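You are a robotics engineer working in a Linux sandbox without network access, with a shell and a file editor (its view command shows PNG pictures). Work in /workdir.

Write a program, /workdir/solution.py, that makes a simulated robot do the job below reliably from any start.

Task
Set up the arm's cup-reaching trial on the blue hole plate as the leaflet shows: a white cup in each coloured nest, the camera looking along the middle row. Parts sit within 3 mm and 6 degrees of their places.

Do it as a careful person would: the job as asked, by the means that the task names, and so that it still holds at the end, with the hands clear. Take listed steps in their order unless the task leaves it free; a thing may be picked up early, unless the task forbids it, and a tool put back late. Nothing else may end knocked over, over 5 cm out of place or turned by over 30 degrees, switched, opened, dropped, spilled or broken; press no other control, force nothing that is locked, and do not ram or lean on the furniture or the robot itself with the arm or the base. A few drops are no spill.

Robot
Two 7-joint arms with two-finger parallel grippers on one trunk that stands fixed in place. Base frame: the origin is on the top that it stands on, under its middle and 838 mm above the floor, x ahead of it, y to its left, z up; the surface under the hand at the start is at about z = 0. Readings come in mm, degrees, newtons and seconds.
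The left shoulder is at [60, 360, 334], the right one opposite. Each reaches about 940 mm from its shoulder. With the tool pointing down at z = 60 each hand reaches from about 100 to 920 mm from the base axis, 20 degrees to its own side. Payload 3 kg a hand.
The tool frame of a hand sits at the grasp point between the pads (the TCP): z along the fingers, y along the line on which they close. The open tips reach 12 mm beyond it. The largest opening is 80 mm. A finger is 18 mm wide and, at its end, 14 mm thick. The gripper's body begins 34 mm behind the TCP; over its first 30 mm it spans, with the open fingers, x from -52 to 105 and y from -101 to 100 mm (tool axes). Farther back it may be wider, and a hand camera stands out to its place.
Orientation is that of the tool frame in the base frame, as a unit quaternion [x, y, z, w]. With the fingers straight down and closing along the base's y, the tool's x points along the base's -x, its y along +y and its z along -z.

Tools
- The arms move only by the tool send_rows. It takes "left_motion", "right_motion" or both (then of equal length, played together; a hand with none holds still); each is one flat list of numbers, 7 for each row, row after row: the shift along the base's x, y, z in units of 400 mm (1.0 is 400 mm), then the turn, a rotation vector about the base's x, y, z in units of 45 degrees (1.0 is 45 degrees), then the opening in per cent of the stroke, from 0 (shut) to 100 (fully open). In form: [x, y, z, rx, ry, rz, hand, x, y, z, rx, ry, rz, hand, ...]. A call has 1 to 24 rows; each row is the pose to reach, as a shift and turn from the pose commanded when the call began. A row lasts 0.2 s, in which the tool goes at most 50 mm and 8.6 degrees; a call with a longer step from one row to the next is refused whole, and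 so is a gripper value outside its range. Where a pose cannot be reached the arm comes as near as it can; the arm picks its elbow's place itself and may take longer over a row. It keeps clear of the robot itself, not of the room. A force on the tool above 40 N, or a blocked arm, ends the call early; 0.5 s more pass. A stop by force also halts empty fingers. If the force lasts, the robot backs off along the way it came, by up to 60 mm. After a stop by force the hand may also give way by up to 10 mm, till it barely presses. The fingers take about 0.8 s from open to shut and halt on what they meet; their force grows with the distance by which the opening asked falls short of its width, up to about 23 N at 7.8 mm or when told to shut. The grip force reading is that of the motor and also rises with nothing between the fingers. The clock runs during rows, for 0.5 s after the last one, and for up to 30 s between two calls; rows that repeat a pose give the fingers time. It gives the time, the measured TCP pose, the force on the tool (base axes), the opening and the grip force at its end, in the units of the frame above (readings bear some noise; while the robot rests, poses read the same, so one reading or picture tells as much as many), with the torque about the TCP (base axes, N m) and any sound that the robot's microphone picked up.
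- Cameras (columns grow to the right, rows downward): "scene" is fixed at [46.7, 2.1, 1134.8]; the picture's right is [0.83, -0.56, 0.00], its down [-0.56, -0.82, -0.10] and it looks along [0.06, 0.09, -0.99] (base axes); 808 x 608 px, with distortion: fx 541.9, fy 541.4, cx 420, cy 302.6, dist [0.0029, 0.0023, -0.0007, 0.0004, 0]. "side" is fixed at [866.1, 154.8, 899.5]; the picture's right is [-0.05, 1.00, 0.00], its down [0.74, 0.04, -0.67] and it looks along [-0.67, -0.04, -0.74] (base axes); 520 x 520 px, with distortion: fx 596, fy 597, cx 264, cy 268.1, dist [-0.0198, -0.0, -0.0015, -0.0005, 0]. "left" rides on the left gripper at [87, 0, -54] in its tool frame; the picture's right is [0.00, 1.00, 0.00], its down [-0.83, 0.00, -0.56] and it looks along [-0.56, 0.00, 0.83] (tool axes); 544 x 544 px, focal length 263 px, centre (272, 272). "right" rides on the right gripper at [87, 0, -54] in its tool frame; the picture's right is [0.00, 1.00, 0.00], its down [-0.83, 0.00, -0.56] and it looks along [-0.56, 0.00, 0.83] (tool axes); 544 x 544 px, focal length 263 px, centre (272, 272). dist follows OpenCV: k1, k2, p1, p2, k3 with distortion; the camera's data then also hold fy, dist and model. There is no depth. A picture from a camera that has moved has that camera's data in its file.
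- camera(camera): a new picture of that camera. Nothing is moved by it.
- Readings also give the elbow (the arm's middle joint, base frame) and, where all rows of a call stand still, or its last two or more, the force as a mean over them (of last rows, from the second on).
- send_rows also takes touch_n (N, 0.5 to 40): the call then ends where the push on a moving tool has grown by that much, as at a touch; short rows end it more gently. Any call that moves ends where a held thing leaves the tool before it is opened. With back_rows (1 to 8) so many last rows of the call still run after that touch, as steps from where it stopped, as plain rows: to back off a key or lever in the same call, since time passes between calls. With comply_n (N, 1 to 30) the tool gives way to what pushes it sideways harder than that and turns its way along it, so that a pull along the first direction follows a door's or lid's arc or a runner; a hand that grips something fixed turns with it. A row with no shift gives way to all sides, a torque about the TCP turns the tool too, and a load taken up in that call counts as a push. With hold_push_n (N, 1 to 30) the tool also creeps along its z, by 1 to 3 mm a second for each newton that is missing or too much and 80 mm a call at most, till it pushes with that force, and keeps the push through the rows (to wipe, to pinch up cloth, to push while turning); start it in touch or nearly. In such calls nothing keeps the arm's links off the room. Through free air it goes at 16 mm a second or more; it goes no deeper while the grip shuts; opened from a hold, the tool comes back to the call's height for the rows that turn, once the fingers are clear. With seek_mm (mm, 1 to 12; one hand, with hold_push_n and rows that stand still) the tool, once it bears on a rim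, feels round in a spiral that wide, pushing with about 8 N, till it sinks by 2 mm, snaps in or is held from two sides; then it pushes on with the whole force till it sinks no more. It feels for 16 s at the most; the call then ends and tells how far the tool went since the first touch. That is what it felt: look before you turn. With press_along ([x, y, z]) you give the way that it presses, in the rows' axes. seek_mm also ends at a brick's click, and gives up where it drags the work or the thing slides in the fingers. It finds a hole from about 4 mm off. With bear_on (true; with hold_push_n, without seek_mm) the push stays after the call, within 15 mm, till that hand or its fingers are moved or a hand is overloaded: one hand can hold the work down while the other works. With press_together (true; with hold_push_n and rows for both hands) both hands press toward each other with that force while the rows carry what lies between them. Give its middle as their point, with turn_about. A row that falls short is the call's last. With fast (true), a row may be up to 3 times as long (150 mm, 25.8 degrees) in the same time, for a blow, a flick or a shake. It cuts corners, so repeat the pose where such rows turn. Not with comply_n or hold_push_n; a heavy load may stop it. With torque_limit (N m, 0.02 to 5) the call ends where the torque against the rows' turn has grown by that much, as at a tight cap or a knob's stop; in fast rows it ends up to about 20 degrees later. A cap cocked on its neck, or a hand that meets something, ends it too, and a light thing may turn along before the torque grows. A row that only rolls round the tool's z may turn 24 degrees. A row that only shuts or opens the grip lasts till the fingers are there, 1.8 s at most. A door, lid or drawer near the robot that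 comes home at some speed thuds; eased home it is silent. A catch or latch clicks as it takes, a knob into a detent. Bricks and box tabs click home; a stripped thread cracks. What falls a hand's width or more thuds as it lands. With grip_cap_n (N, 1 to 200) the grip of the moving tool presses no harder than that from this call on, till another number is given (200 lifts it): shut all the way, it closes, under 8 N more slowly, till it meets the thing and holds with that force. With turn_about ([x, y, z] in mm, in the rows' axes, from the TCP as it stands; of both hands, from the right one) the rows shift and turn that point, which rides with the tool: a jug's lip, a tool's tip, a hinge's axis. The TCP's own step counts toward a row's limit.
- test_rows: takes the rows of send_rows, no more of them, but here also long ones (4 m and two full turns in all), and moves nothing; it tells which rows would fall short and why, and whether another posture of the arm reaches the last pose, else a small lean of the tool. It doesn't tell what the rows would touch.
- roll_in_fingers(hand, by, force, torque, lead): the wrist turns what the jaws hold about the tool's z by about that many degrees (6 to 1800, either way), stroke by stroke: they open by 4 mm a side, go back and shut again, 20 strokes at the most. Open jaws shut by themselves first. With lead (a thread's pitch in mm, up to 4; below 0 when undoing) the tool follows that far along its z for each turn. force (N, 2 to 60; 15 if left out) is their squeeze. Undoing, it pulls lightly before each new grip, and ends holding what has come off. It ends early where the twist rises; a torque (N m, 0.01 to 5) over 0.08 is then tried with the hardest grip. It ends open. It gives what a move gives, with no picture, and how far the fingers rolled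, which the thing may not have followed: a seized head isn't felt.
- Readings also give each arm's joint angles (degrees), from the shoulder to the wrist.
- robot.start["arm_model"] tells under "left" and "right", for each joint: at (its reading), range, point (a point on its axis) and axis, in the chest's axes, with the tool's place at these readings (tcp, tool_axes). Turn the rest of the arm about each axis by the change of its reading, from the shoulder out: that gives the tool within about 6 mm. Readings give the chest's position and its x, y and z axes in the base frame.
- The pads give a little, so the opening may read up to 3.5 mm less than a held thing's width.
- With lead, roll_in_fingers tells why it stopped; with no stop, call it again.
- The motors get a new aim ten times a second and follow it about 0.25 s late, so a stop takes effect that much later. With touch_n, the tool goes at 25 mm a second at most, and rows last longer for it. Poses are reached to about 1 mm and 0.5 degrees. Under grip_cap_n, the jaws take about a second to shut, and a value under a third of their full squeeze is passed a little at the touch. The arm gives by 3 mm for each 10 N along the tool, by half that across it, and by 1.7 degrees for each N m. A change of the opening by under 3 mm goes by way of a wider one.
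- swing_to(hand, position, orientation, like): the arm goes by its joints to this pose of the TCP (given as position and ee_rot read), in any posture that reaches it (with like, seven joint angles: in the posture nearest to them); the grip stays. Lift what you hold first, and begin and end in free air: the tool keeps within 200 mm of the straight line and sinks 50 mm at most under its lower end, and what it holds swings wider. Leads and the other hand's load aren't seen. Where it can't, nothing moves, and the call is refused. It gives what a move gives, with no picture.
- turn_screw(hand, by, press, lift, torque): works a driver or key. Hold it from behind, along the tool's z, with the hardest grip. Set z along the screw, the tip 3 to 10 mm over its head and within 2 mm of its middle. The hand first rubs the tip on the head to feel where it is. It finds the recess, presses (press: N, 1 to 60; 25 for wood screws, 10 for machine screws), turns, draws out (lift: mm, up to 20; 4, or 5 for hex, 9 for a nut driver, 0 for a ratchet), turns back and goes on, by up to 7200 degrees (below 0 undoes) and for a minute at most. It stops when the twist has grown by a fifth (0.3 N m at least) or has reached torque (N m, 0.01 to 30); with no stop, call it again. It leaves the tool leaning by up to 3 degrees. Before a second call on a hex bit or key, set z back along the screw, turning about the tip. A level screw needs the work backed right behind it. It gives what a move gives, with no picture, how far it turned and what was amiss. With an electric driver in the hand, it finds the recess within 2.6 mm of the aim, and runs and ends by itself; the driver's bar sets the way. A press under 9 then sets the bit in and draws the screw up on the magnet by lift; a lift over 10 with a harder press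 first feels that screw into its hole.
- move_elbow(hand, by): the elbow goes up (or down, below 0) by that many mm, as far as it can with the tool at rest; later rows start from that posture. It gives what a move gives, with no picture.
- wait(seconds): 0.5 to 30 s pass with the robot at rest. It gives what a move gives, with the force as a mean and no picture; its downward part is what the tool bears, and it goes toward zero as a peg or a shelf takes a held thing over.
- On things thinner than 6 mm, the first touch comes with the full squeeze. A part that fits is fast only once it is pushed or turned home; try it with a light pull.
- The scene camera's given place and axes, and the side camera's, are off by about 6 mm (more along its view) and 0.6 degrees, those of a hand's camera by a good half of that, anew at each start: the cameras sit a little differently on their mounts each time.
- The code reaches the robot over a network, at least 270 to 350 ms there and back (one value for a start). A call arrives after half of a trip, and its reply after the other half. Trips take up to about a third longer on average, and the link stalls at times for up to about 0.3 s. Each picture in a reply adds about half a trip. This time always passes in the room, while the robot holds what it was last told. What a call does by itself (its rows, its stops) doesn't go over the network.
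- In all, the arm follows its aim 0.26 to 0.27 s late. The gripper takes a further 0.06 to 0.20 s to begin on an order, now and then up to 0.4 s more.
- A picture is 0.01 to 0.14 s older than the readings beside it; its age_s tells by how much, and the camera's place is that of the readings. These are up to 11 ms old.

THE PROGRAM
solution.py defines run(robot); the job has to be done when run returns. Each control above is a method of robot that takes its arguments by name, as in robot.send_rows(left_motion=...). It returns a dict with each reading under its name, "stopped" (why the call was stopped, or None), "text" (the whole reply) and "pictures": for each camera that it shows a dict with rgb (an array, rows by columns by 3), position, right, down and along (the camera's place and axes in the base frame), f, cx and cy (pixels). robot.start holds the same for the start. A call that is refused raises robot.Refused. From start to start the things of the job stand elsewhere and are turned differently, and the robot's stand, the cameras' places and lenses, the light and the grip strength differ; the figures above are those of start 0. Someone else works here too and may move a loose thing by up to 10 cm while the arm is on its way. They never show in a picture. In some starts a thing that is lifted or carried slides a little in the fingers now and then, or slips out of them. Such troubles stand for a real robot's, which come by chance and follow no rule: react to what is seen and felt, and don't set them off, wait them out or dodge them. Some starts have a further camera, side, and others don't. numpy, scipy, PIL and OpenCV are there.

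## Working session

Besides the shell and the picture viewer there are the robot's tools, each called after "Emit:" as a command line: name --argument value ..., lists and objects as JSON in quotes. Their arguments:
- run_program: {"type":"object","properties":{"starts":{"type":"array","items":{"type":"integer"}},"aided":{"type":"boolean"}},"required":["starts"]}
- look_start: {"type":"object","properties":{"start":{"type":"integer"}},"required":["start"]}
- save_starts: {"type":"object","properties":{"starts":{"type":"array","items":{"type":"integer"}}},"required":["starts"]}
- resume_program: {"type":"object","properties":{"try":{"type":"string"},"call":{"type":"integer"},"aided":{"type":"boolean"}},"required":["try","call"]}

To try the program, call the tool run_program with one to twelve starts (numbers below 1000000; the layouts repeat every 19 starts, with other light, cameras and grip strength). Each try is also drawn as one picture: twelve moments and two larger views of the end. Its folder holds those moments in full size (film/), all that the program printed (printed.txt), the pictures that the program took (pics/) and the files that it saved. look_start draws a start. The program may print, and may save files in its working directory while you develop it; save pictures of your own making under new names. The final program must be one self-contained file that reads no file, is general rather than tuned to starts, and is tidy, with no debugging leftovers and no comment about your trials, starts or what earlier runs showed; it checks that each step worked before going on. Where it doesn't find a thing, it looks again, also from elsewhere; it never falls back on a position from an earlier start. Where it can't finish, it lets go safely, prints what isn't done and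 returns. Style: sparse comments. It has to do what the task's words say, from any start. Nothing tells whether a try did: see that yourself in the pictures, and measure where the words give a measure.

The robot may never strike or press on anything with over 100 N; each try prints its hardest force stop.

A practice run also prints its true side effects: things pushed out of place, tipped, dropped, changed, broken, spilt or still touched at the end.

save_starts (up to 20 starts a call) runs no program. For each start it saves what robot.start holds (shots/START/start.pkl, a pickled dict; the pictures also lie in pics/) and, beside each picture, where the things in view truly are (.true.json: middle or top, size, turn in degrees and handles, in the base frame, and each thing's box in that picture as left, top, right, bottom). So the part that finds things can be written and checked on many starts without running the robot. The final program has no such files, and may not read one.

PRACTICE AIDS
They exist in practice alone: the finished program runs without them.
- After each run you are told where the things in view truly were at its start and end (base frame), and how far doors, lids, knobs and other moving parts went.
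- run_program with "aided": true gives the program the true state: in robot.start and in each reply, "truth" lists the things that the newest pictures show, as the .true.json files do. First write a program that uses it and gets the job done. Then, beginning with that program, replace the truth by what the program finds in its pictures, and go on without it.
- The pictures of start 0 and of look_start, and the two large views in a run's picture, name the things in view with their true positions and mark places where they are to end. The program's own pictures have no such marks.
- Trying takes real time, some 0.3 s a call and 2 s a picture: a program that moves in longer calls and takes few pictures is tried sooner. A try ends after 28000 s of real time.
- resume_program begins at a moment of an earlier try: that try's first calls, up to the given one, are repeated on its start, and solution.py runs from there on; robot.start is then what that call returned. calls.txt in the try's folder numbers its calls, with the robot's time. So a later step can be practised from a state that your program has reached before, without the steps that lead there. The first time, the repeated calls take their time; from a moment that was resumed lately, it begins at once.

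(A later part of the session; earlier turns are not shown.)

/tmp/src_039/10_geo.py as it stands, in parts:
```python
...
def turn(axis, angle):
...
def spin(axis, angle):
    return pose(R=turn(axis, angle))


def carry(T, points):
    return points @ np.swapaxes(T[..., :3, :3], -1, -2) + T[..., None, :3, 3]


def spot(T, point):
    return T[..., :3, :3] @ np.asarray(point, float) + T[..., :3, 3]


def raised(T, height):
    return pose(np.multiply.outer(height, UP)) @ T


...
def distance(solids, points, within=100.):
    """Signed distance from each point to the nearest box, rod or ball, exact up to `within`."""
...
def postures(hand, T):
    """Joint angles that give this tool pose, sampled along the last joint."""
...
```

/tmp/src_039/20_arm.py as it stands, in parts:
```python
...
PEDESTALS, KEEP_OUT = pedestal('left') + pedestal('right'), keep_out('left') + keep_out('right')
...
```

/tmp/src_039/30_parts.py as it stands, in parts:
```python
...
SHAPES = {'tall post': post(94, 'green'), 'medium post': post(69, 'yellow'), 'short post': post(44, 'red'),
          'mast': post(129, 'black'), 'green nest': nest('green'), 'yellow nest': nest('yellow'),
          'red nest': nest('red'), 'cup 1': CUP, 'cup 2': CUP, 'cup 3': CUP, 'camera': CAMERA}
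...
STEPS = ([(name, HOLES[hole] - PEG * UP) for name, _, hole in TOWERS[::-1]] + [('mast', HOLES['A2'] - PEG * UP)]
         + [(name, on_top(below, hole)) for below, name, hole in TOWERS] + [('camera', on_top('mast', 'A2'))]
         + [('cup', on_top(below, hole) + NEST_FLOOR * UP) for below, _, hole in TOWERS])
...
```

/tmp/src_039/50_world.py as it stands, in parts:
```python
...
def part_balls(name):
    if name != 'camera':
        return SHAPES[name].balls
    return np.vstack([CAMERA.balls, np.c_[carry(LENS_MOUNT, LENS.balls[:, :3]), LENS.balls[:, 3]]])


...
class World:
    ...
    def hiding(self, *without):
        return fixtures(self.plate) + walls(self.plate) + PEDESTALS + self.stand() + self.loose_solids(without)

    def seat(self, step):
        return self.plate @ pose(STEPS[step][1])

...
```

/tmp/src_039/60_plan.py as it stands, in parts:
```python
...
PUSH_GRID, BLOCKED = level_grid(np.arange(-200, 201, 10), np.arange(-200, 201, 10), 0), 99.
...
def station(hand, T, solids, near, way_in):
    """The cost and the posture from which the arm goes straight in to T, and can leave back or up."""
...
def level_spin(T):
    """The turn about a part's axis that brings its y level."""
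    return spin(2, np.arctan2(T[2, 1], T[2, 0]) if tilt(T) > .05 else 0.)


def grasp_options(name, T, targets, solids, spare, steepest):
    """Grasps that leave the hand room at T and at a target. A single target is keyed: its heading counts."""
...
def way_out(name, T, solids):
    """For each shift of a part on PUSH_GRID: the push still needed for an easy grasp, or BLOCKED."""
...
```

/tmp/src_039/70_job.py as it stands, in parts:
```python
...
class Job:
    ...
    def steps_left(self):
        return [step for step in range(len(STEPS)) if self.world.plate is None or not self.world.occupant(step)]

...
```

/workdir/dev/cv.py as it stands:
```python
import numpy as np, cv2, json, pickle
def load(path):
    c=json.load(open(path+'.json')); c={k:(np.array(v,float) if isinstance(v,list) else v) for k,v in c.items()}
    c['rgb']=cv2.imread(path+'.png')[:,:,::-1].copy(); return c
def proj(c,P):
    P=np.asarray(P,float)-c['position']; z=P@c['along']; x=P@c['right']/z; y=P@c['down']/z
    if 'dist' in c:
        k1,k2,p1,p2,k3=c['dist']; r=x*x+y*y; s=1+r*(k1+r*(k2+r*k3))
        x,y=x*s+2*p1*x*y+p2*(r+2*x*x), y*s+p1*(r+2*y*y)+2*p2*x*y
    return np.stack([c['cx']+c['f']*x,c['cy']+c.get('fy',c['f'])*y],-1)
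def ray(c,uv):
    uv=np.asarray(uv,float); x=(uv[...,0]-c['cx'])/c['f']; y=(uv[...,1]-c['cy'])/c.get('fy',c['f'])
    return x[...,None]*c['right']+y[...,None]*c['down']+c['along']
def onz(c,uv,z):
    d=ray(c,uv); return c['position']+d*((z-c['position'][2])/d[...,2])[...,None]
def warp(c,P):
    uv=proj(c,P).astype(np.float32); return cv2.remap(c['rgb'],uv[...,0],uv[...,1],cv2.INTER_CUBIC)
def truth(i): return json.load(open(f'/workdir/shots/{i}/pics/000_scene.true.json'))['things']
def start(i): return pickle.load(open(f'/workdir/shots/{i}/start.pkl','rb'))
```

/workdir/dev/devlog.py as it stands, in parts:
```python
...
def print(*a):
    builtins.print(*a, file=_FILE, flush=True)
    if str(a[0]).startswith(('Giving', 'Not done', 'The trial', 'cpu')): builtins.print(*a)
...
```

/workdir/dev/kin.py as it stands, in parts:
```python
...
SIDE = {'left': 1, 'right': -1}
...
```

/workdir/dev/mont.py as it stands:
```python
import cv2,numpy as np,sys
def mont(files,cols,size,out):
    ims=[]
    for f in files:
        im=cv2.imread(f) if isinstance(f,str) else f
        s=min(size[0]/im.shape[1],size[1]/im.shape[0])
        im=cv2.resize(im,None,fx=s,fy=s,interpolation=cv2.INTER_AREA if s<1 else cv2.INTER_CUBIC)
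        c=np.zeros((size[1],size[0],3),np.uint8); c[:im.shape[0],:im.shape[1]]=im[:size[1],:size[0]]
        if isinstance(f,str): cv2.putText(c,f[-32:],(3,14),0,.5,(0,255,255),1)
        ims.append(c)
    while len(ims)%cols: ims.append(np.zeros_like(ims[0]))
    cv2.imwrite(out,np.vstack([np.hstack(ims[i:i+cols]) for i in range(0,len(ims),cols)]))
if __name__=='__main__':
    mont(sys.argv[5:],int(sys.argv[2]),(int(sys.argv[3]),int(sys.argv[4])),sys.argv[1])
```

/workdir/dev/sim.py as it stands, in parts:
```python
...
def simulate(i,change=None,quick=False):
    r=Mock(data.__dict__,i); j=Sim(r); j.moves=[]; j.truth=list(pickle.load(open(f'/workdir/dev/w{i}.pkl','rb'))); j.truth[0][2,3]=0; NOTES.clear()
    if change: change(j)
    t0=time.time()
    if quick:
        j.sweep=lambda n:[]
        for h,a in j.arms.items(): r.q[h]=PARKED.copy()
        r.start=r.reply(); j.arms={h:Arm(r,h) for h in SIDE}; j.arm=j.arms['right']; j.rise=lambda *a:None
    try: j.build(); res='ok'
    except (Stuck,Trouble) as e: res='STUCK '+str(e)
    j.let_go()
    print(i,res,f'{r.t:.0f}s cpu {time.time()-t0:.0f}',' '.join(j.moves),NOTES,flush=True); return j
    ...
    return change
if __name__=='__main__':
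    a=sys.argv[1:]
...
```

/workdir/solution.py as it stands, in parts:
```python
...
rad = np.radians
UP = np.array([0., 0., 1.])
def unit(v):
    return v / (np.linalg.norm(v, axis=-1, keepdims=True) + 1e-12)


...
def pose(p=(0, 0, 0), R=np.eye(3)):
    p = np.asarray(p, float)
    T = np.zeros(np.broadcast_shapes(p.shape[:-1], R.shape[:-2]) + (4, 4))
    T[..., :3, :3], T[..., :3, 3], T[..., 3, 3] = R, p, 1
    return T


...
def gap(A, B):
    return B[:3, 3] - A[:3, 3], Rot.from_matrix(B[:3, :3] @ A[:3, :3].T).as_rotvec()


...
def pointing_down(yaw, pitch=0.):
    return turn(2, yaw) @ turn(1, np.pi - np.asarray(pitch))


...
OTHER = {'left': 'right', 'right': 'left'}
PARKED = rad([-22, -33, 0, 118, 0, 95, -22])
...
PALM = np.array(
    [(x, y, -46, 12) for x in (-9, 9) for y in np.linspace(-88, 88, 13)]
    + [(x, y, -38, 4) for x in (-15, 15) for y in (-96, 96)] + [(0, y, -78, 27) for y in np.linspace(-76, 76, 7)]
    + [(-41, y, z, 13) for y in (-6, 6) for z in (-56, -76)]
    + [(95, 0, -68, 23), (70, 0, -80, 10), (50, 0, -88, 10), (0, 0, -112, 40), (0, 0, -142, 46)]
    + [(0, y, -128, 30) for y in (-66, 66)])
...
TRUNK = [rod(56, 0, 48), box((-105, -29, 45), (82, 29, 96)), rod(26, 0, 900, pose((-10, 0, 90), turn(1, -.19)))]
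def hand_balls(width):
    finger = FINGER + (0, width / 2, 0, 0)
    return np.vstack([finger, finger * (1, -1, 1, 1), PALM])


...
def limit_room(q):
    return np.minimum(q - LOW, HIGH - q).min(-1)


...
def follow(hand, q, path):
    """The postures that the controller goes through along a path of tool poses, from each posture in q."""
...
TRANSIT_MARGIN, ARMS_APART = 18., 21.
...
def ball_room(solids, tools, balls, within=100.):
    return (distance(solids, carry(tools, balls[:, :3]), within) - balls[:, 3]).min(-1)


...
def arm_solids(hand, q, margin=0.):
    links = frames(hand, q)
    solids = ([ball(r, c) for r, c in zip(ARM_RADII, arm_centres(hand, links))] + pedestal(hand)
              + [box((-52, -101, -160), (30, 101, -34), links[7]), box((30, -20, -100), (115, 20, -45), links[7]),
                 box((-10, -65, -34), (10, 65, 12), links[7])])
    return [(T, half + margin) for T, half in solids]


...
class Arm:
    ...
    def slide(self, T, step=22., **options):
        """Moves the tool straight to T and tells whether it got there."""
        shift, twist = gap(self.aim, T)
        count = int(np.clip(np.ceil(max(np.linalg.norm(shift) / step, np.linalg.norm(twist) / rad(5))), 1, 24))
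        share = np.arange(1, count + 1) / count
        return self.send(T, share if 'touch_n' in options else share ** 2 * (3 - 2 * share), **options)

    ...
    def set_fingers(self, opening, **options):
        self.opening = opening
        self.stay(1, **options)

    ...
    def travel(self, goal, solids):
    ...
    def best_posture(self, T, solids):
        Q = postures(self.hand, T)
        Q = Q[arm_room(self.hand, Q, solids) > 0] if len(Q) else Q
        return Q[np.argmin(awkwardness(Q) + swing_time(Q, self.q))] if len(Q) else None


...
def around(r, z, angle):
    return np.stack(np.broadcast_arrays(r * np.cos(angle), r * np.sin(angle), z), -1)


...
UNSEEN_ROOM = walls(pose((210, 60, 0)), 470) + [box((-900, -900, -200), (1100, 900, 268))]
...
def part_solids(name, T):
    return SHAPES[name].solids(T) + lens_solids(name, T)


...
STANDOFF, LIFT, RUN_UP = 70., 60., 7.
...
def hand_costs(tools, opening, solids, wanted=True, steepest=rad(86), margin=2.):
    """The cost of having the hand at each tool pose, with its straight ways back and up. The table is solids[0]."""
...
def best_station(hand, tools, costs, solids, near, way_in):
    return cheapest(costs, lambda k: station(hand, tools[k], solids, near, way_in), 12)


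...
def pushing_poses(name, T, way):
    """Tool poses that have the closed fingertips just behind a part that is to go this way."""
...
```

View /tmp/m.png

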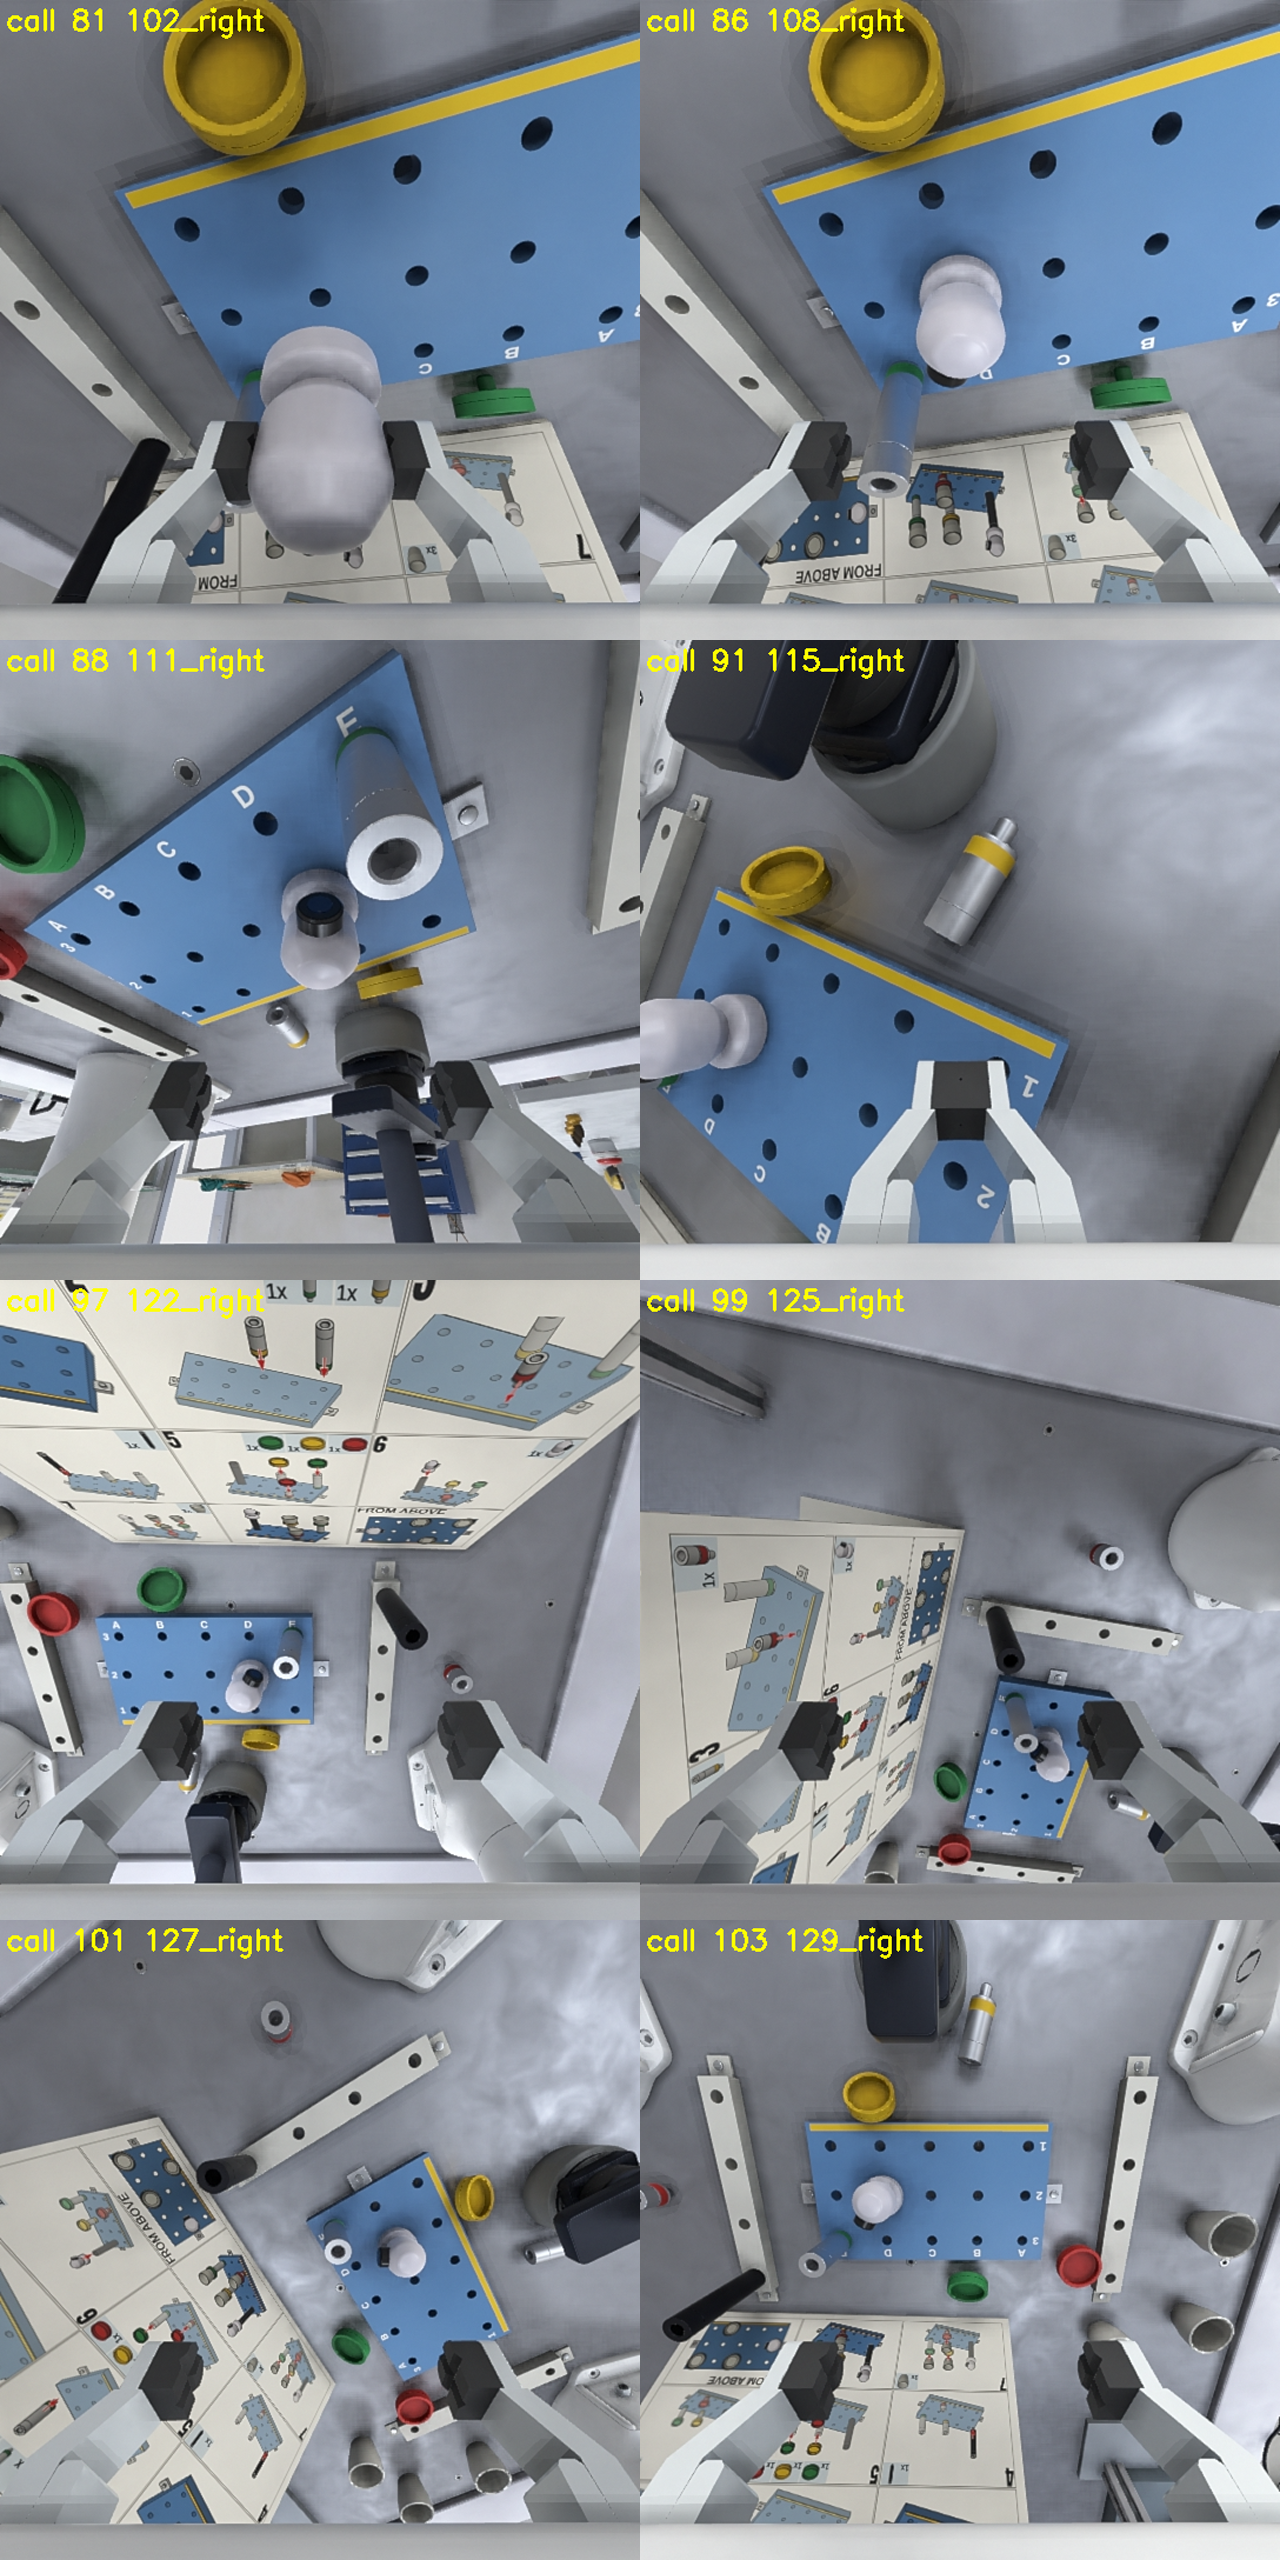

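```bash
cd /workdir/dev; export OMP_NUM_THREADS=1 OPENBLAS_NUM_THREADS=1; cat > q1.py <<'E'
from data import *
for tag in 'ab':
    W=World(); W.plate,W.leaflet,W.parts=pickle.load(open(f'/tmp/s1029b.pkl','rb'))
    name='medium post'; T=pickle.load(open(f'/tmp/s1029{tag}.pkl','rb'))[2][name]; W.parts[name]=T
    solids=W.solids(name)
    for spare in (14,8):
        G=grasp_options(name,T,T[None],solids,spare,rad(86)); print(tag,spare,len(G))
        for g in sorted(G,key=lambda g:g.cost)[:14]:
            t=T@g.hold
            print('  ',round(g.cost,1),t[:3,3],t[:3,2],t[:3,0],[(len(postures(h,t)),round(station(h,t,solids,PARKED,backed)[0],1)) for h in SIDE])
    c=way_out(name,T,solids); m=spot(T,SHAPES[name].middle)
    print('     ',' '.join(f'{m[1]+y:3.0f}' for y in PUSH_GRID[0,10:36,1]))
    for i in range(8,30): print(f'{m[0]+PUSH_GRID[i,0,0]:5.0f}',' '.join('  .' if v>=99 else f'{v:3.0f}' for v in c[i,10:36]))
E
python3 q1.py; cat mock.py
```

```text
a 14 1
   6.4 [103.48  66.25  18.75] [-0.48  0.09 -0.87] [-0.86  0.16  0.49] [(61, inf), (70, inf)]
a 8 1
   6.4 [103.48  66.25  18.75] [-0.48  0.09 -0.87] [-0.86  0.16  0.49] [(61, inf), (70, inf)]
      -28 -18  -8   2  12  22  32  42  52  62  72  82  92 102 112 122 132 142 152 162 172 182 192 202 212 222
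  -50   .   .   .   .   .   .   .   .   .   .  10   7   5   5   5   5   5   5   5   5   5   5   5   5   5   9
  -40   .   .   .   .   .   .   .   .   .   .   9   7   5   5   5   5   5   5   5   5   5   5   5   5   5  10
  -30   .   .   .   .   .   .   .   .   .   .   9   8   4   4   4   4   4   4   4   4   4   4   4   4   5  10
  -20   .   .   .   .   .   .   .   .   .   .   8   7   4   4   4   4   4   4   4   4   4   4   4   4   5  11
  -10   .   .   .   .   .   .   .   .   .   .   8   7   4   3   3   3   3   3   3   3   3   3   4   4   5  11
    0   .   .   .   .   .   .   .   .   .   .   7   6   4   3   3   3   3   3   3   3   3   3   4   4   5  12
   10   .   .   .   .   .   .   .   .   .   .   7   6   4   3   2   2   2   2   2   2   2   3   3   4   5  98
   20   .   .   .   .   .   .   .   .   .   .   6   5   3   3   2   2   2   2   2   2   2   2   3   3  98  98
   30   .   .   .   .   .   .   .   .   .   .   6   5   3   3   2   2   1   1   1   1   1   2   2   3  98  98
   40   .   .   .   .   .   .   .   .   .  98   5   4   3   3   2   2   1   1   1   1   1   2   2   3  98  98
   50   .   .   .   .   .   .   .   .   .  98   5   4   3   3   2   2   1   1   0   1   1   2   2   3  98   .
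   60   .   .   .   .   .   .   .   .  98   5   4   4   3   3   2   2   1   1   0   1   1   2   2   3  98   .
   70   .   .   .   .   .   .   .  98   4   5   4   4   3   3   2   2   1   1   1   1   1   1   3   3   .   .
   80   .   .   .   .   .   .  98   4   4   3   4   4   3   3   2   2   1   1   0   0   1   1   3   4   .   .
   90   .   .  98  98  98  98  98   4   3   3   4   4   3   3   2   2   1   1   0   1   1   1   4   4   .   .
  100   .   .   .   .   .   .   .   .   .   .   .   .   .   .   .   .   .   .   .   0   1   1   4   5   .   .
  110   .   .   .   .   .   .   .   .   .   .   .   .   .   .   .   .   .   .   .   1   1   2   5   5   .   .
  120   .   .   .   .   .   .   .   .   .   .   .   .   .   .   .   .   .   .   .   1   1   2   5   6   .   .
  130   .   .   .   .   .   .   .   .   .   .   .   .   .   .   .   .   .   .   .   2   2   3   6   6   .   .
  140   .   .   .   .   .   .   .   .   .   .   .   .   .   .   .   .   .   .   .   2   2   3   6   7   .   .
  150   .   .   .   .   .   .   .   .   .   .   .   .   .   .   .   .   .   .   .   3   3   4   7   7   .   .
  160   .   .   .   .   .   .   .   .   .   .   .   .   .   .   .   .   .   .   .   3   3   4   7   8   .   .
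b 14 0
b 8 0
      -38 -28 -18  -8   2  12  22  32  42  52  62  72  82  92 102 112 122 132 142 152 162 172 182 192 202 212
  -83  98   .   .   .   .   .   .   .  98  98  98  11   8   7   7   7   7   7   7   7   7   7   7   7   7   7
  -73   .   .   .   .   .   .   .   .   .   .  98  12   7   7   7   7   7   7   7   7   7   7   7   7   7   7
  -63   .   .   .   .   .   .   .   .   .   .   .  12   7   6   6   6   6   6   6   6   6   6   6   6   6   6
  -53   .   .   .   .   .   .   .   .   .   .   .  13   7   6   6   6   6   6   6   6   6   6   6   6   6   6
  -43   .   .   .   .   .   .   .   .   .   .   .   .   8   5   5   5   5   5   5   5   5   5   5   5   5   5
  -33   .   .   .   .   .   .   .   .   .   .   .   .   8   5   5   5   5   5   5   5   5   5   5   5   5   5
  -23   .   .   .   .   .   .   .   .   .   .   .   .   7   4   4   4   4   4   4   4   4   4   4   4   4   5
  -13   .   .   .   .   .   .   .   .   .   .   .   .   7   5   4   4   4   4   4   4   4   4   4   4   4   4
   -3   .   .   .   .   .   .   .   .   .   .   .   7   6   5   4   3   3   3   3   3   3   3   3   3   4   4
    7   .   .   .   .   .   .   .   .   .   .   .   7   6   4   3   3   3   3   3   3   3   3   3   3   4   5
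   17   .   .   .   .   .   .   .   .   .   .   .   6   5   4   3   3   2   2   2   2   2   2   2   3   3  11
   27   .   .   .   .   .   .   .   .   .   .  98   6   5   4   3   3   2   2   2   2   2   2   2   2   3  98
   37   .   .   .   .   .   .   .   .   .   .  98   5   4   3   3   3   2   2   1   1   1   1   1   2   2  98
   47   .   .   .   .   .   .   .   .   .   .  98   5   4   3   2   2   2   2   1   1   1   1   1   2   3  98
   57   .   .   .   .   .   .   .   .   .  98   7   4   3   3   2   2   2   2   1   1   0   1   1   2   3  98
   67   .   .   .   .   .   .   .   .  98   7   7   4   3   3   2   2   1   1   1   1   1   1   1   2   4  98
   77   .   .   .   .   .   .   .  98   6   6   6   6   3   3   2   2   1   1   1   1   1   1   2   2   4  98
   87   .   .   .   .   .  98  98   6   6   6   6   6   3   3   2   2   1   1   0   1   1   1   2   3   5   .
   97   .   .   .   .   .   .   .   .   .   .   .   .   .   .   .   .   .   .   .   0   1   1   2   3   5   .
  107   .   .   .   .   .   .   .   .   .   .   .   .   .   .   .   .   .   .   .   .   1   1   2   4   6   .
  117   .   .   .   .   .   .   .   .   .   .   .   .   .   .   .   .   .   .   .   .   1   1   3   4   6   .
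  127   .   .   .   .   .   .   .   .   .   .   .   .   .   .   .   .   .   .   .   .   1   1   3   5   7   .
"""kinematic stand-in for the robot"""
import numpy as np, pickle
from scipy.spatial.transform import Rotation as Rot
class Mock:
    class Refused(Exception): pass
    def __init__(s, G, i, verbose=False):
        s.G=G; s.start=pickle.load(open(f'/workdir/shots/{i}/start.pkl','rb')); s.t=0; s.v=verbose; s.n=0
        s.q={h:np.radians(s.start[h+'_joint angles']) for h in ('left','right')}; s.w={h:80. for h in s.q}; s.held={h:0 for h in s.q}
    def reply(s,**k):
        r=dict(stopped=None,time=s.t,pictures={},text=''); s.n+=1
        for h,q in s.q.items():
            T=s.G['frames'](h,q)[7]; r[h+'_position']=T[:3,3].tolist(); r[h+'_ee_rot']=Rot.from_matrix(T[:3,:3]).as_quat().tolist(); r[h+'_joint angles']=np.degrees(q).tolist(); r[h+'_width']=max(s.w[h],s.held[h])
        r.update(k); return r
    def swing_to(s,hand,position,orientation,like):
        q=np.radians(like); s.t+=1.2+np.abs(q-s.q[hand]).max()/np.radians(40); s.q[hand]=q
        if s.v: print('  swing',hand,np.round(position),np.round(like))
        return s.reply()
    def send_rows(s,left_motion=None,right_motion=None,**k):
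        h='left' if left_motion else 'right'; rows=np.array(left_motion or right_motion).reshape(-1,7); assert len(rows)<=24
        d=np.diff(np.vstack([np.zeros(7),rows]),axis=0)
        assert np.linalg.norm(d[:,:3],axis=1).max()*400<=50 and np.linalg.norm(d[:,3:6],axis=1).max()*45<=8.6
        z=np.vstack([np.zeros(7),rows]); n=len(rows); rows=np.stack([np.interp(np.arange(1,3*n+1)/3,np.arange(n+1),c) for c in z.T],1); rows[:,6]=z[-1,6]
        T=s.G['frames'](h,s.q[h])[7]; path=s.G['pose'](T[:3,3]+rows[:,:3]*400,Rot.from_rotvec(rows[:,3:6]*np.pi/4).as_matrix()@T[:3,:3])
        Q=s.G['follow'](h,s.q[h][None],np.concatenate([path,path[-1:]]))[0]
        if s.G['limit_room'](Q).min()<0: print('   MOCK: rows out of reach',h,np.degrees(s.q[h]).round())
        else: s.q[h]=Q[-1]
        s.w[h]=rows[-1,6]*.8
        s.t+=.9+max(.2*n,np.linalg.norm(rows[-1,:3])*400/25 if 'touch_n' in k else 0)
        return s.reply()
    def camera(s,camera): s.t+=.5; return dict(pictures={})
```

```bash
cd /workdir/dev; export OMP_NUM_THREADS=1 OPENBLAS_NUM_THREADS=1; cat > q2.py <<'E'
from data import *
for tag in sys.argv[1]:
    W=World(); W.plate,W.leaflet,W.parts=pickle.load(open(f'/tmp/s1029b.pkl','rb'))
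    name='medium post'; T=pickle.load(open(f'/tmp/s1029{tag}.pkl','rb'))[2][name]; W.parts[name]=T
    solids=W.solids(name)
    for h in range(0,360,15):
        shift=around(30.,0,rad(h)); t0=time.time()
        starts, stroke = pushing_poses(name, T, unit(shift)), shift + RUN_UP * unit(shift)
        costs = hand_costs(starts, 0, solids + part_solids(name, T)) + .04 * starts[:, 2, 3]; n0=np.isfinite(costs).sum()
        for share in np.linspace(.2, 1, 5):
            costs += hand_costs(pose(share * stroke) @ starts, 0, solids, np.isfinite(costs)) / 5
        ok=np.isfinite(costs); pr=ball_room(TRUNK,starts,PALM); fr=ball_room(TRUNK,starts,hand_balls(0)[:-len(PALM)])
        o={hand: best_station(hand, starts, costs, solids, PARKED, backed) for hand in SIDE}
        print(tag,h,len(starts),n0,ok.sum(),(ok&(pr>10)).sum(),(ok&(pr>10)&(fr>10)).sum(),[(round(c,1),None if k is None else round(fr[k],1)) for c,k,_ in o.values()],f'{time.time()-t0:.1f}s')
E
python3 q2.py a > /tmp/a.txt & python3 q2.py b > /tmp/b.txt; wait; cat /tmp/a.txt /tmp/b.txt | sed 's/np.float..//g'; ls ../runs/035*; sed -n 1,80p ../runs/035*/solution.py | tail -5; tail -60 ../runs/035*/solution.py
```

```text
a 0 170 6 6 4 0 [(inf, None), (inf, None)] 0.2s
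a 15 172 0 0 0 0 [(inf, None), (inf, None)] 0.0s
a 30 179 0 0 0 0 [(inf, None), (inf, None)] 0.0s
a 45 182 0 0 0 0 [(inf, None), (inf, None)] 0.0s
a 60 184 0 0 0 0 [(inf, None), (inf, None)] 0.0s
a 75 184 1 1 0 0 [(inf, None), (inf, None)] 0.1s
a 90 182 0 0 0 0 [(inf, None), (inf, None)] 0.0s
a 105 184 0 0 0 0 [(inf, None), (inf, None)] 0.0s
a 120 181 0 0 0 0 [(inf, None), (inf, None)] 0.0s
a 135 176 1 1 0 0 [(inf, None), (inf, None)] 0.1s
a 150 178 0 0 0 0 [(inf, None), (inf, None)] 0.0s
a 165 177 0 0 0 0 [(inf, None), (inf, None)] 0.0s
a 180 174 0 0 0 0 [(inf, None), (inf, None)] 0.0s
a 195 177 1 1 1 1 [(inf, None), ((7.2), (52.8))] 0.1s
a 210 179 21 8 8 8 [(inf, None), ((4.4), (64.1))] 0.2s
a 225 181 33 7 7 7 [((11.1), (67.2)), ((3.2), (61.0))] 0.2s
a 240 182 23 6 6 6 [((8.9), (64.9)), ((4.5), (64.9))] 0.2s
a 255 184 23 4 3 3 [(inf, None), (inf, None)] 0.1s
a 270 182 18 2 2 2 [(inf, None), (inf, None)] 0.1s
a 285 184 22 4 2 2 [(inf, None), (inf, None)] 0.1s
a 300 178 30 3 1 1 [(inf, None), ((6.1), (49.2))] 0.1s
a 315 178 26 6 6 6 [((13.7), (41.0)), ((6.8), (41.7))] 0.2s
a 330 176 20 14 14 14 [((15.8), (33.3)), (inf, None)] 0.2s
a 345 174 18 12 11 11 [((7.6), (22.7)), (inf, None)] 0.2s
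b 0 170 0 0 0 0 [(inf, None), (inf, None)] 0.1s
b 15 174 0 0 0 0 [(inf, None), (inf, None)] 0.0s
b 30 181 0 0 0 0 [(inf, None), (inf, None)] 0.1s
b 45 182 0 0 0 0 [(inf, None), (inf, None)] 0.1s
b 60 184 0 0 0 0 [(inf, None), (inf, None)] 0.0s
b 75 184 0 0 0 0 [(inf, None), (inf, None)] 0.0s
b 90 182 0 0 0 0 [(inf, None), (inf, None)] 0.0s
b 105 184 0 0 0 0 [(inf, None), (inf, None)] 0.0s
b 120 180 0 0 0 0 [(inf, None), (inf, None)] 0.0s
b 135 176 0 0 0 0 [(inf, None), (inf, None)] 0.0s
b 150 178 0 0 0 0 [(inf, None), (inf, None)] 0.0s
b 165 178 5 2 0 0 [(inf, None), (inf, None)] 0.1s
b 180 174 9 2 2 2 [(inf, None), (inf, None)] 0.1s
b 195 178 12 2 2 2 [(inf, None), (inf, None)] 0.1s
b 210 182 12 1 1 1 [((16.0), (42.6)), ((7.2), (42.6))] 0.1s
b 225 181 12 0 0 0 [(inf, None), (inf, None)] 0.1s
b 240 182 11 1 1 1 [(inf, None), (inf, None)] 0.1s
b 255 184 12 0 0 0 [(inf, None), (inf, None)] 0.1s
b 270 182 10 0 0 0 [(inf, None), (inf, None)] 0.1s
b 285 184 12 0 0 0 [(inf, None), (inf, None)] 0.1s
b 300 177 9 0 0 0 [(inf, None), (inf, None)] 0.1s
b 315 173 6 0 0 0 [(inf, None), (inf, None)] 0.0s
b 330 174 7 3 3 3 [(inf, None), (inf, None)] 0.1s
b 345 174 6 2 2 0 [(inf, None), (inf, None)] 0.1s
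calls.txt
film
film.png
log.pkl
pics
printed.txt
solution.py
def box(low, high, T=np.eye(4)):
    return T @ pose(np.add(low, high) / 2), np.subtract(high, low) / 2


def rod(radius, z0, z1, T=np.eye(4)):

def likely_slides(shape, T, play):
    """Sets of poses that a held part may have slid to, straight down first, with the doubts of a fit from there."""
    yield raised(T, -np.arange(3, 34, 1.5)), (1, 2, .8, 1.2, 1), (1, 0)
    for angle in (0, -15, 15, -30, 30):
        slides = level_grid(np.arange(-32, 33, 4), np.arange(-8, 37, 4), angle).reshape(-1, 3)
        yield nudged(T, spot(T, shape.middle), slides @ play[:3]), (3, 3, 6 if angle else 2, 1.2, 0), (2, 1, 0)


def fit_in_hand(name, tool, grip, view, solids):
    """The held part's pose in the tool's frame: as it was grasped, unless it has plainly slid or turned."""
    shape, T = SHAPES[name], tool @ grip
    play = play_in_fingers(tool, spot(T, shape.middle), view)
    seen_at, score = fit_held(name, tool, T, view, solids)
    bar, seen = max(1.55 * score, DOUBTFUL), glimpses(shape, T, [view], solids + lens_solids(name, T))
    for starts, doubts, levels in likely_slides(shape, T, play):
        between_pads = distance(shape.solids(np.eye(4)), spot(np.linalg.inv(starts), tool[:3, 3])) < 9
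        odds = end_match(shape, seen, starts, 2) - .003 * np.linalg.norm(spot(starts - T, shape.middle), axis=1)
        start = starts[(odds + between_pads).argmax()]
        slid, score = fit_held(name, tool, start, view, solids, doubts, levels)
        turned_end_on = start[:3, 2] @ T[:3, 2] < .99 and abs(play[4, :3] @ slid[:3, 2]) > np.cos(rad(18))
        if score > bar and not turned_end_on:
            seen_at, bar, grip = slid, score + .06, np.linalg.inv(tool) @ slid
            grip[1, 3] = 0
    if name == 'camera':
        turned, area = fit_lens(seen_at, [view], solids, 15)
        if area > PLAIN_LENS:
            return grip @ np.linalg.inv(seen_at) @ turned
    return grip


def run(robot):
    import pickle
    rng = np.random.default_rng(1); log = []
    arms = {h: Arm(robot, h) for h in SIDE}
    solids = TRUNK + UNSEEN_ROOM
    def obst(h): return solids + arm_solids(OTHER[h], arms[OTHER[h]].q, ARMS_APART)
    a = arms['right']; a.slide(raised(a.tool, 70)); a.slide(pose((500, a.tool[1, 3], 350), a.tool[:3, :3]))
    for h in ('right', 'left'):
        o = OTHER[h]; s = SIDE[o]
        arms[o].travel(PARKED, obst(o)); a = arms[h]
        for yaw, opening in ((-50, 80), (130, 80), (40, 0)):
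            T0 = pose((260, 150 * s, 320), pointing_down(rad(yaw * s)))
            q = a.best_posture(T0, obst(h))
            if q is None: print('none', h, yaw); continue
            a.travel(q, obst(h)); a.set_fingers(opening); T0 = a.aim
            n = 0
            for k in range(400):
                b = -s * rng.uniform(.1, 1.5)
                p = shoulder(o) * (1, 1, 0) + around(rng.uniform(60, 120), rng.uniform(12, 70), b)
                R = turn(2, b + rng.uniform(-.7, .7)) @ turn(1, rng.uniform(0, .8)); R = R @ turn(2, -b) @ pointing_down(rad(yaw * s) + rng.uniform(-1.2, 1.2))
                T1 = pose(p, R); d, rv = gap(T0, T1); sh = np.arange(1, 25) / 24; sh = 1 - (1 - sh) ** 2
                path = pose(T0[:3, 3] + np.outer(sh, d), Rot.from_rotvec(np.outer(sh, rv)).as_matrix() @ T0[:3, :3])
                if limit_room(follow(h, a.q[None], path)[0]).min() < .05: continue
                rows = np.c_[np.outer(sh, d / 400), np.outer(sh, rv / rad(45)), np.full(24, opening / .8)]
                r = robot.test_rows(**{h + '_motion': rows.ravel().tolist()})
                log.append((h, a.q, path, opening, r['text'])); n += 1
                if n >= 25: break
            print(h, yaw, n)
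    pickle.dump(log, open('log.pkl', 'wb'))
```

```bash
cd /workdir/dev; export OMP_NUM_THREADS=1 OPENBLAS_NUM_THREADS=1; cat > near.py <<'E'
"""parts that start near the trunk or a pedestal fall over where they stand: near.py list | near.py a b step"""
from sim import *
def cases():
    out=[]
    for i in range(19):
        P,L,parts=pickle.load(open(f'/workdir/dev/w{i}.pkl','rb'))
        for n,T in parts.items():
            m=spot(T,SHAPES[n].middle); d=distance(TRUNK[:2]+KEEP_OUT,(m*(1,1,0)+46*UP)[None],200)[0]
            if d<75 and 'nest' not in n: out.append((round(float(d)),i,n,m.round()))
    return sorted(out,key=lambda c:c[0])
def toppled(name,rng):
    def change(j):
        W=World(); W.plate,W.leaflet,W.parts=j.truth; sh=SHAPES[name]; cups=iter(sorted(['cup 1','cup 2','cup 3'],key=lambda c:c!=name))
        order=[next(cups) if k=='cup' else k for k,_ in STEPS]; me=order.index(name); m=spot(W.parts[name],sh.middle)*(1,1,0)
        for k,n in enumerate(order[:me]): W.parts[n]=W.seat(k)
        lean,h=min(sh.rests,key=lambda r:abs(r[0]-90))
        for _ in range(999):
            a=rng.uniform(0,7); p=m+around(rng.uniform(15,45),h,a)+around(rng.normal(0,20),0,a+np.pi/2)
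            T=pose(p,turn(2,a)@turn(1,rad(lean))@turn(2,rng.uniform(0,7)))@pose(-sh.middle)
            if name=='camera': T=T@level_spin(T)@spin(2,rad(rng.choice([-1,1])*rng.uniform(0,120)+rng.choice([0,180])))
            B=part_balls(name)[:,:3]; T=raised(T,-carry(T,B)[:,2].min())
            if distance(W.hiding(name),carry(T,B)).min()>-.5 and (lean!=93 or spot(T,sh.middle)[2]%18<5.5): break
        W.parts[name]=raised(T,rng.uniform(-1,.5)); print(name,spot(T,sh.middle).round(),round(np.degrees(a))%360,end=' ')
        j.steps_left=lambda:[k for k in Job.steps_left(j) if k<=me]
    return change
if __name__=='__main__':
    C=cases()
    if sys.argv[1]=='list':
        for k,c in enumerate(C): print(k,*c)
    else:
        for seed in map(int,sys.argv[1:]):
            _,i,n,_=C[seed%100]; print(seed,end=' '); simulate(i,toppled(n,np.random.default_rng(seed)),True)
E
python3 near.py list
```

```text
0 12 15 medium post [ 75. -41.  34.]
1 17 18 medium post [99. 16. 35.]
2 19 12 medium post [71. 48. 35.]
3 20 5 tall post [101.  32.  47.]
4 22 7 medium post [ 91. -49.  34.]
5 24 13 short post [ 164. -265.   22.]
6 28 18 cup 3 [176. 423.  25.]
7 32 3 medium post [37. 79. 34.]
8 37 17 cup 2 [116.  43.  25.]
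9 42 6 tall post [99. 67. 47.]
10 45 13 cup 3 [109. 229.  25.]
11 46 17 short post [116. -60.  22.]
12 52 2 tall post [124. -60.  47.]
13 58 16 cup 2 [103.  83.  25.]
14 62 3 short post [ 210. -311.   22.]
15 63 4 cup 2 [138.  57.  25.]
16 64 16 cup 3 [ 83. 210.  25.]
17 65 7 cup 3 [104. 209.  25.]
18 68 14 cup 3 [ 48. 206.  25.]
19 68 18 short post [ 164. -211.   22.]
20 69 2 cup 3 [ 72. 205.  25.]
21 70 15 cup 2 [103.  95.  25.]
22 72 18 cup 2 [126. 202.  25.]
23 73 0 tall post [  22. -127.   47.]
24 73 6 medium post [  24. -127.   34.]
```

```bash
cd /workdir/dev; export OMP_NUM_THREADS=1 OPENBLAS_NUM_THREADS=1
(SRC=/tmp/src_039 python3 near.py 0 1 2 3 4 5 6 7 8 9 10 11 200 201 202 203 204 207 > /tmp/n0a.txt 2>&1 &) ; (SRC=/tmp/src_039 python3 near.py 100 101 102 103 104 105 106 107 108 109 110 111 300 302 304 307 407 507 > /tmp/n0b.txt 2>&1 &)
cd /workdir; cat src/10* src/20* src/30* src/40* src/45* src/50* | grep -v '#DEV$' > solution.py; cat >> solution.py <<'E'


def run(robot):
    import pickle
    rng = np.random.default_rng(1); log = []
    arms = {h: Arm(robot, h) for h in SIDE}
    solids = TRUNK + UNSEEN_ROOM
    def obst(h): return solids + arm_solids(OTHER[h], arms[OTHER[h]].q, ARMS_APART)
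    a = arms['right']; a.slide(raised(a.tool, 70)); a.slide(pose((500, a.tool[1, 3], 350), a.tool[:3, :3]))
    for h in ('right', 'left'):
        o = OTHER[h]; s = SIDE[o]
        arms[o].travel(PARKED, obst(o)); a = arms[h]
        for yaw, opening in ((-50, 0), (130, 0), (40, 0), (-140, 40)):
            T0 = pose((230, 130 * s, 300), pointing_down(rad(yaw * s)))
            q = a.best_posture(T0, obst(h))
            if q is None: print('none', h, yaw); continue
            a.travel(q, obst(h)); a.set_fingers(opening); T0 = a.aim
            n = 0; B = hand_balls(opening)
            for k in range(3000):
                b = s * rng.uniform(-.2, 1.7)
                p = around(rng.uniform(50, 100), rng.uniform(14, 35), b)
                R = turn(2, b + rng.uniform(-.7, .7)) @ turn(1, rng.uniform(0, .9)); R = R @ turn(2, -b) @ pointing_down(rad(yaw * s) + rng.uniform(-1.2, 1.2))
                T1 = pose(p, R); d, rv = gap(T0, T1); sh = np.r_[np.linspace(.12, .8, 8), np.linspace(.83, 1, 16)]
                path = pose(T0[:3, 3] + np.outer(sh, d), Rot.from_rotvec(np.outer(sh, rv)).as_matrix() @ T0[:3, :3])
                fr, pr = ball_room(TRUNK, path, B[:-len(PALM)]), ball_room(TRUNK, path, PALM)
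                hit = np.argmax(np.minimum(fr, pr) < 0)
                if hit < 13 or (n % 2 and fr[hit] > pr[hit] - 12): continue
                if limit_room(follow(h, a.q[None], path)[0]).min() < .05: continue
                rows = np.c_[np.outer(sh, d / 400), np.outer(sh, rv / rad(45)), np.full(24, opening / .8)]
                r = robot.test_rows(**{h + '_motion': rows.ravel().tolist()})
                log.append((h, a.q, path, opening, r['text'])); n += 1
                if n >= 14: break
            print(h, yaw, n)
    pickle.dump(log, open('log.pkl', 'wb'))
E
```

```text
(no output)
```

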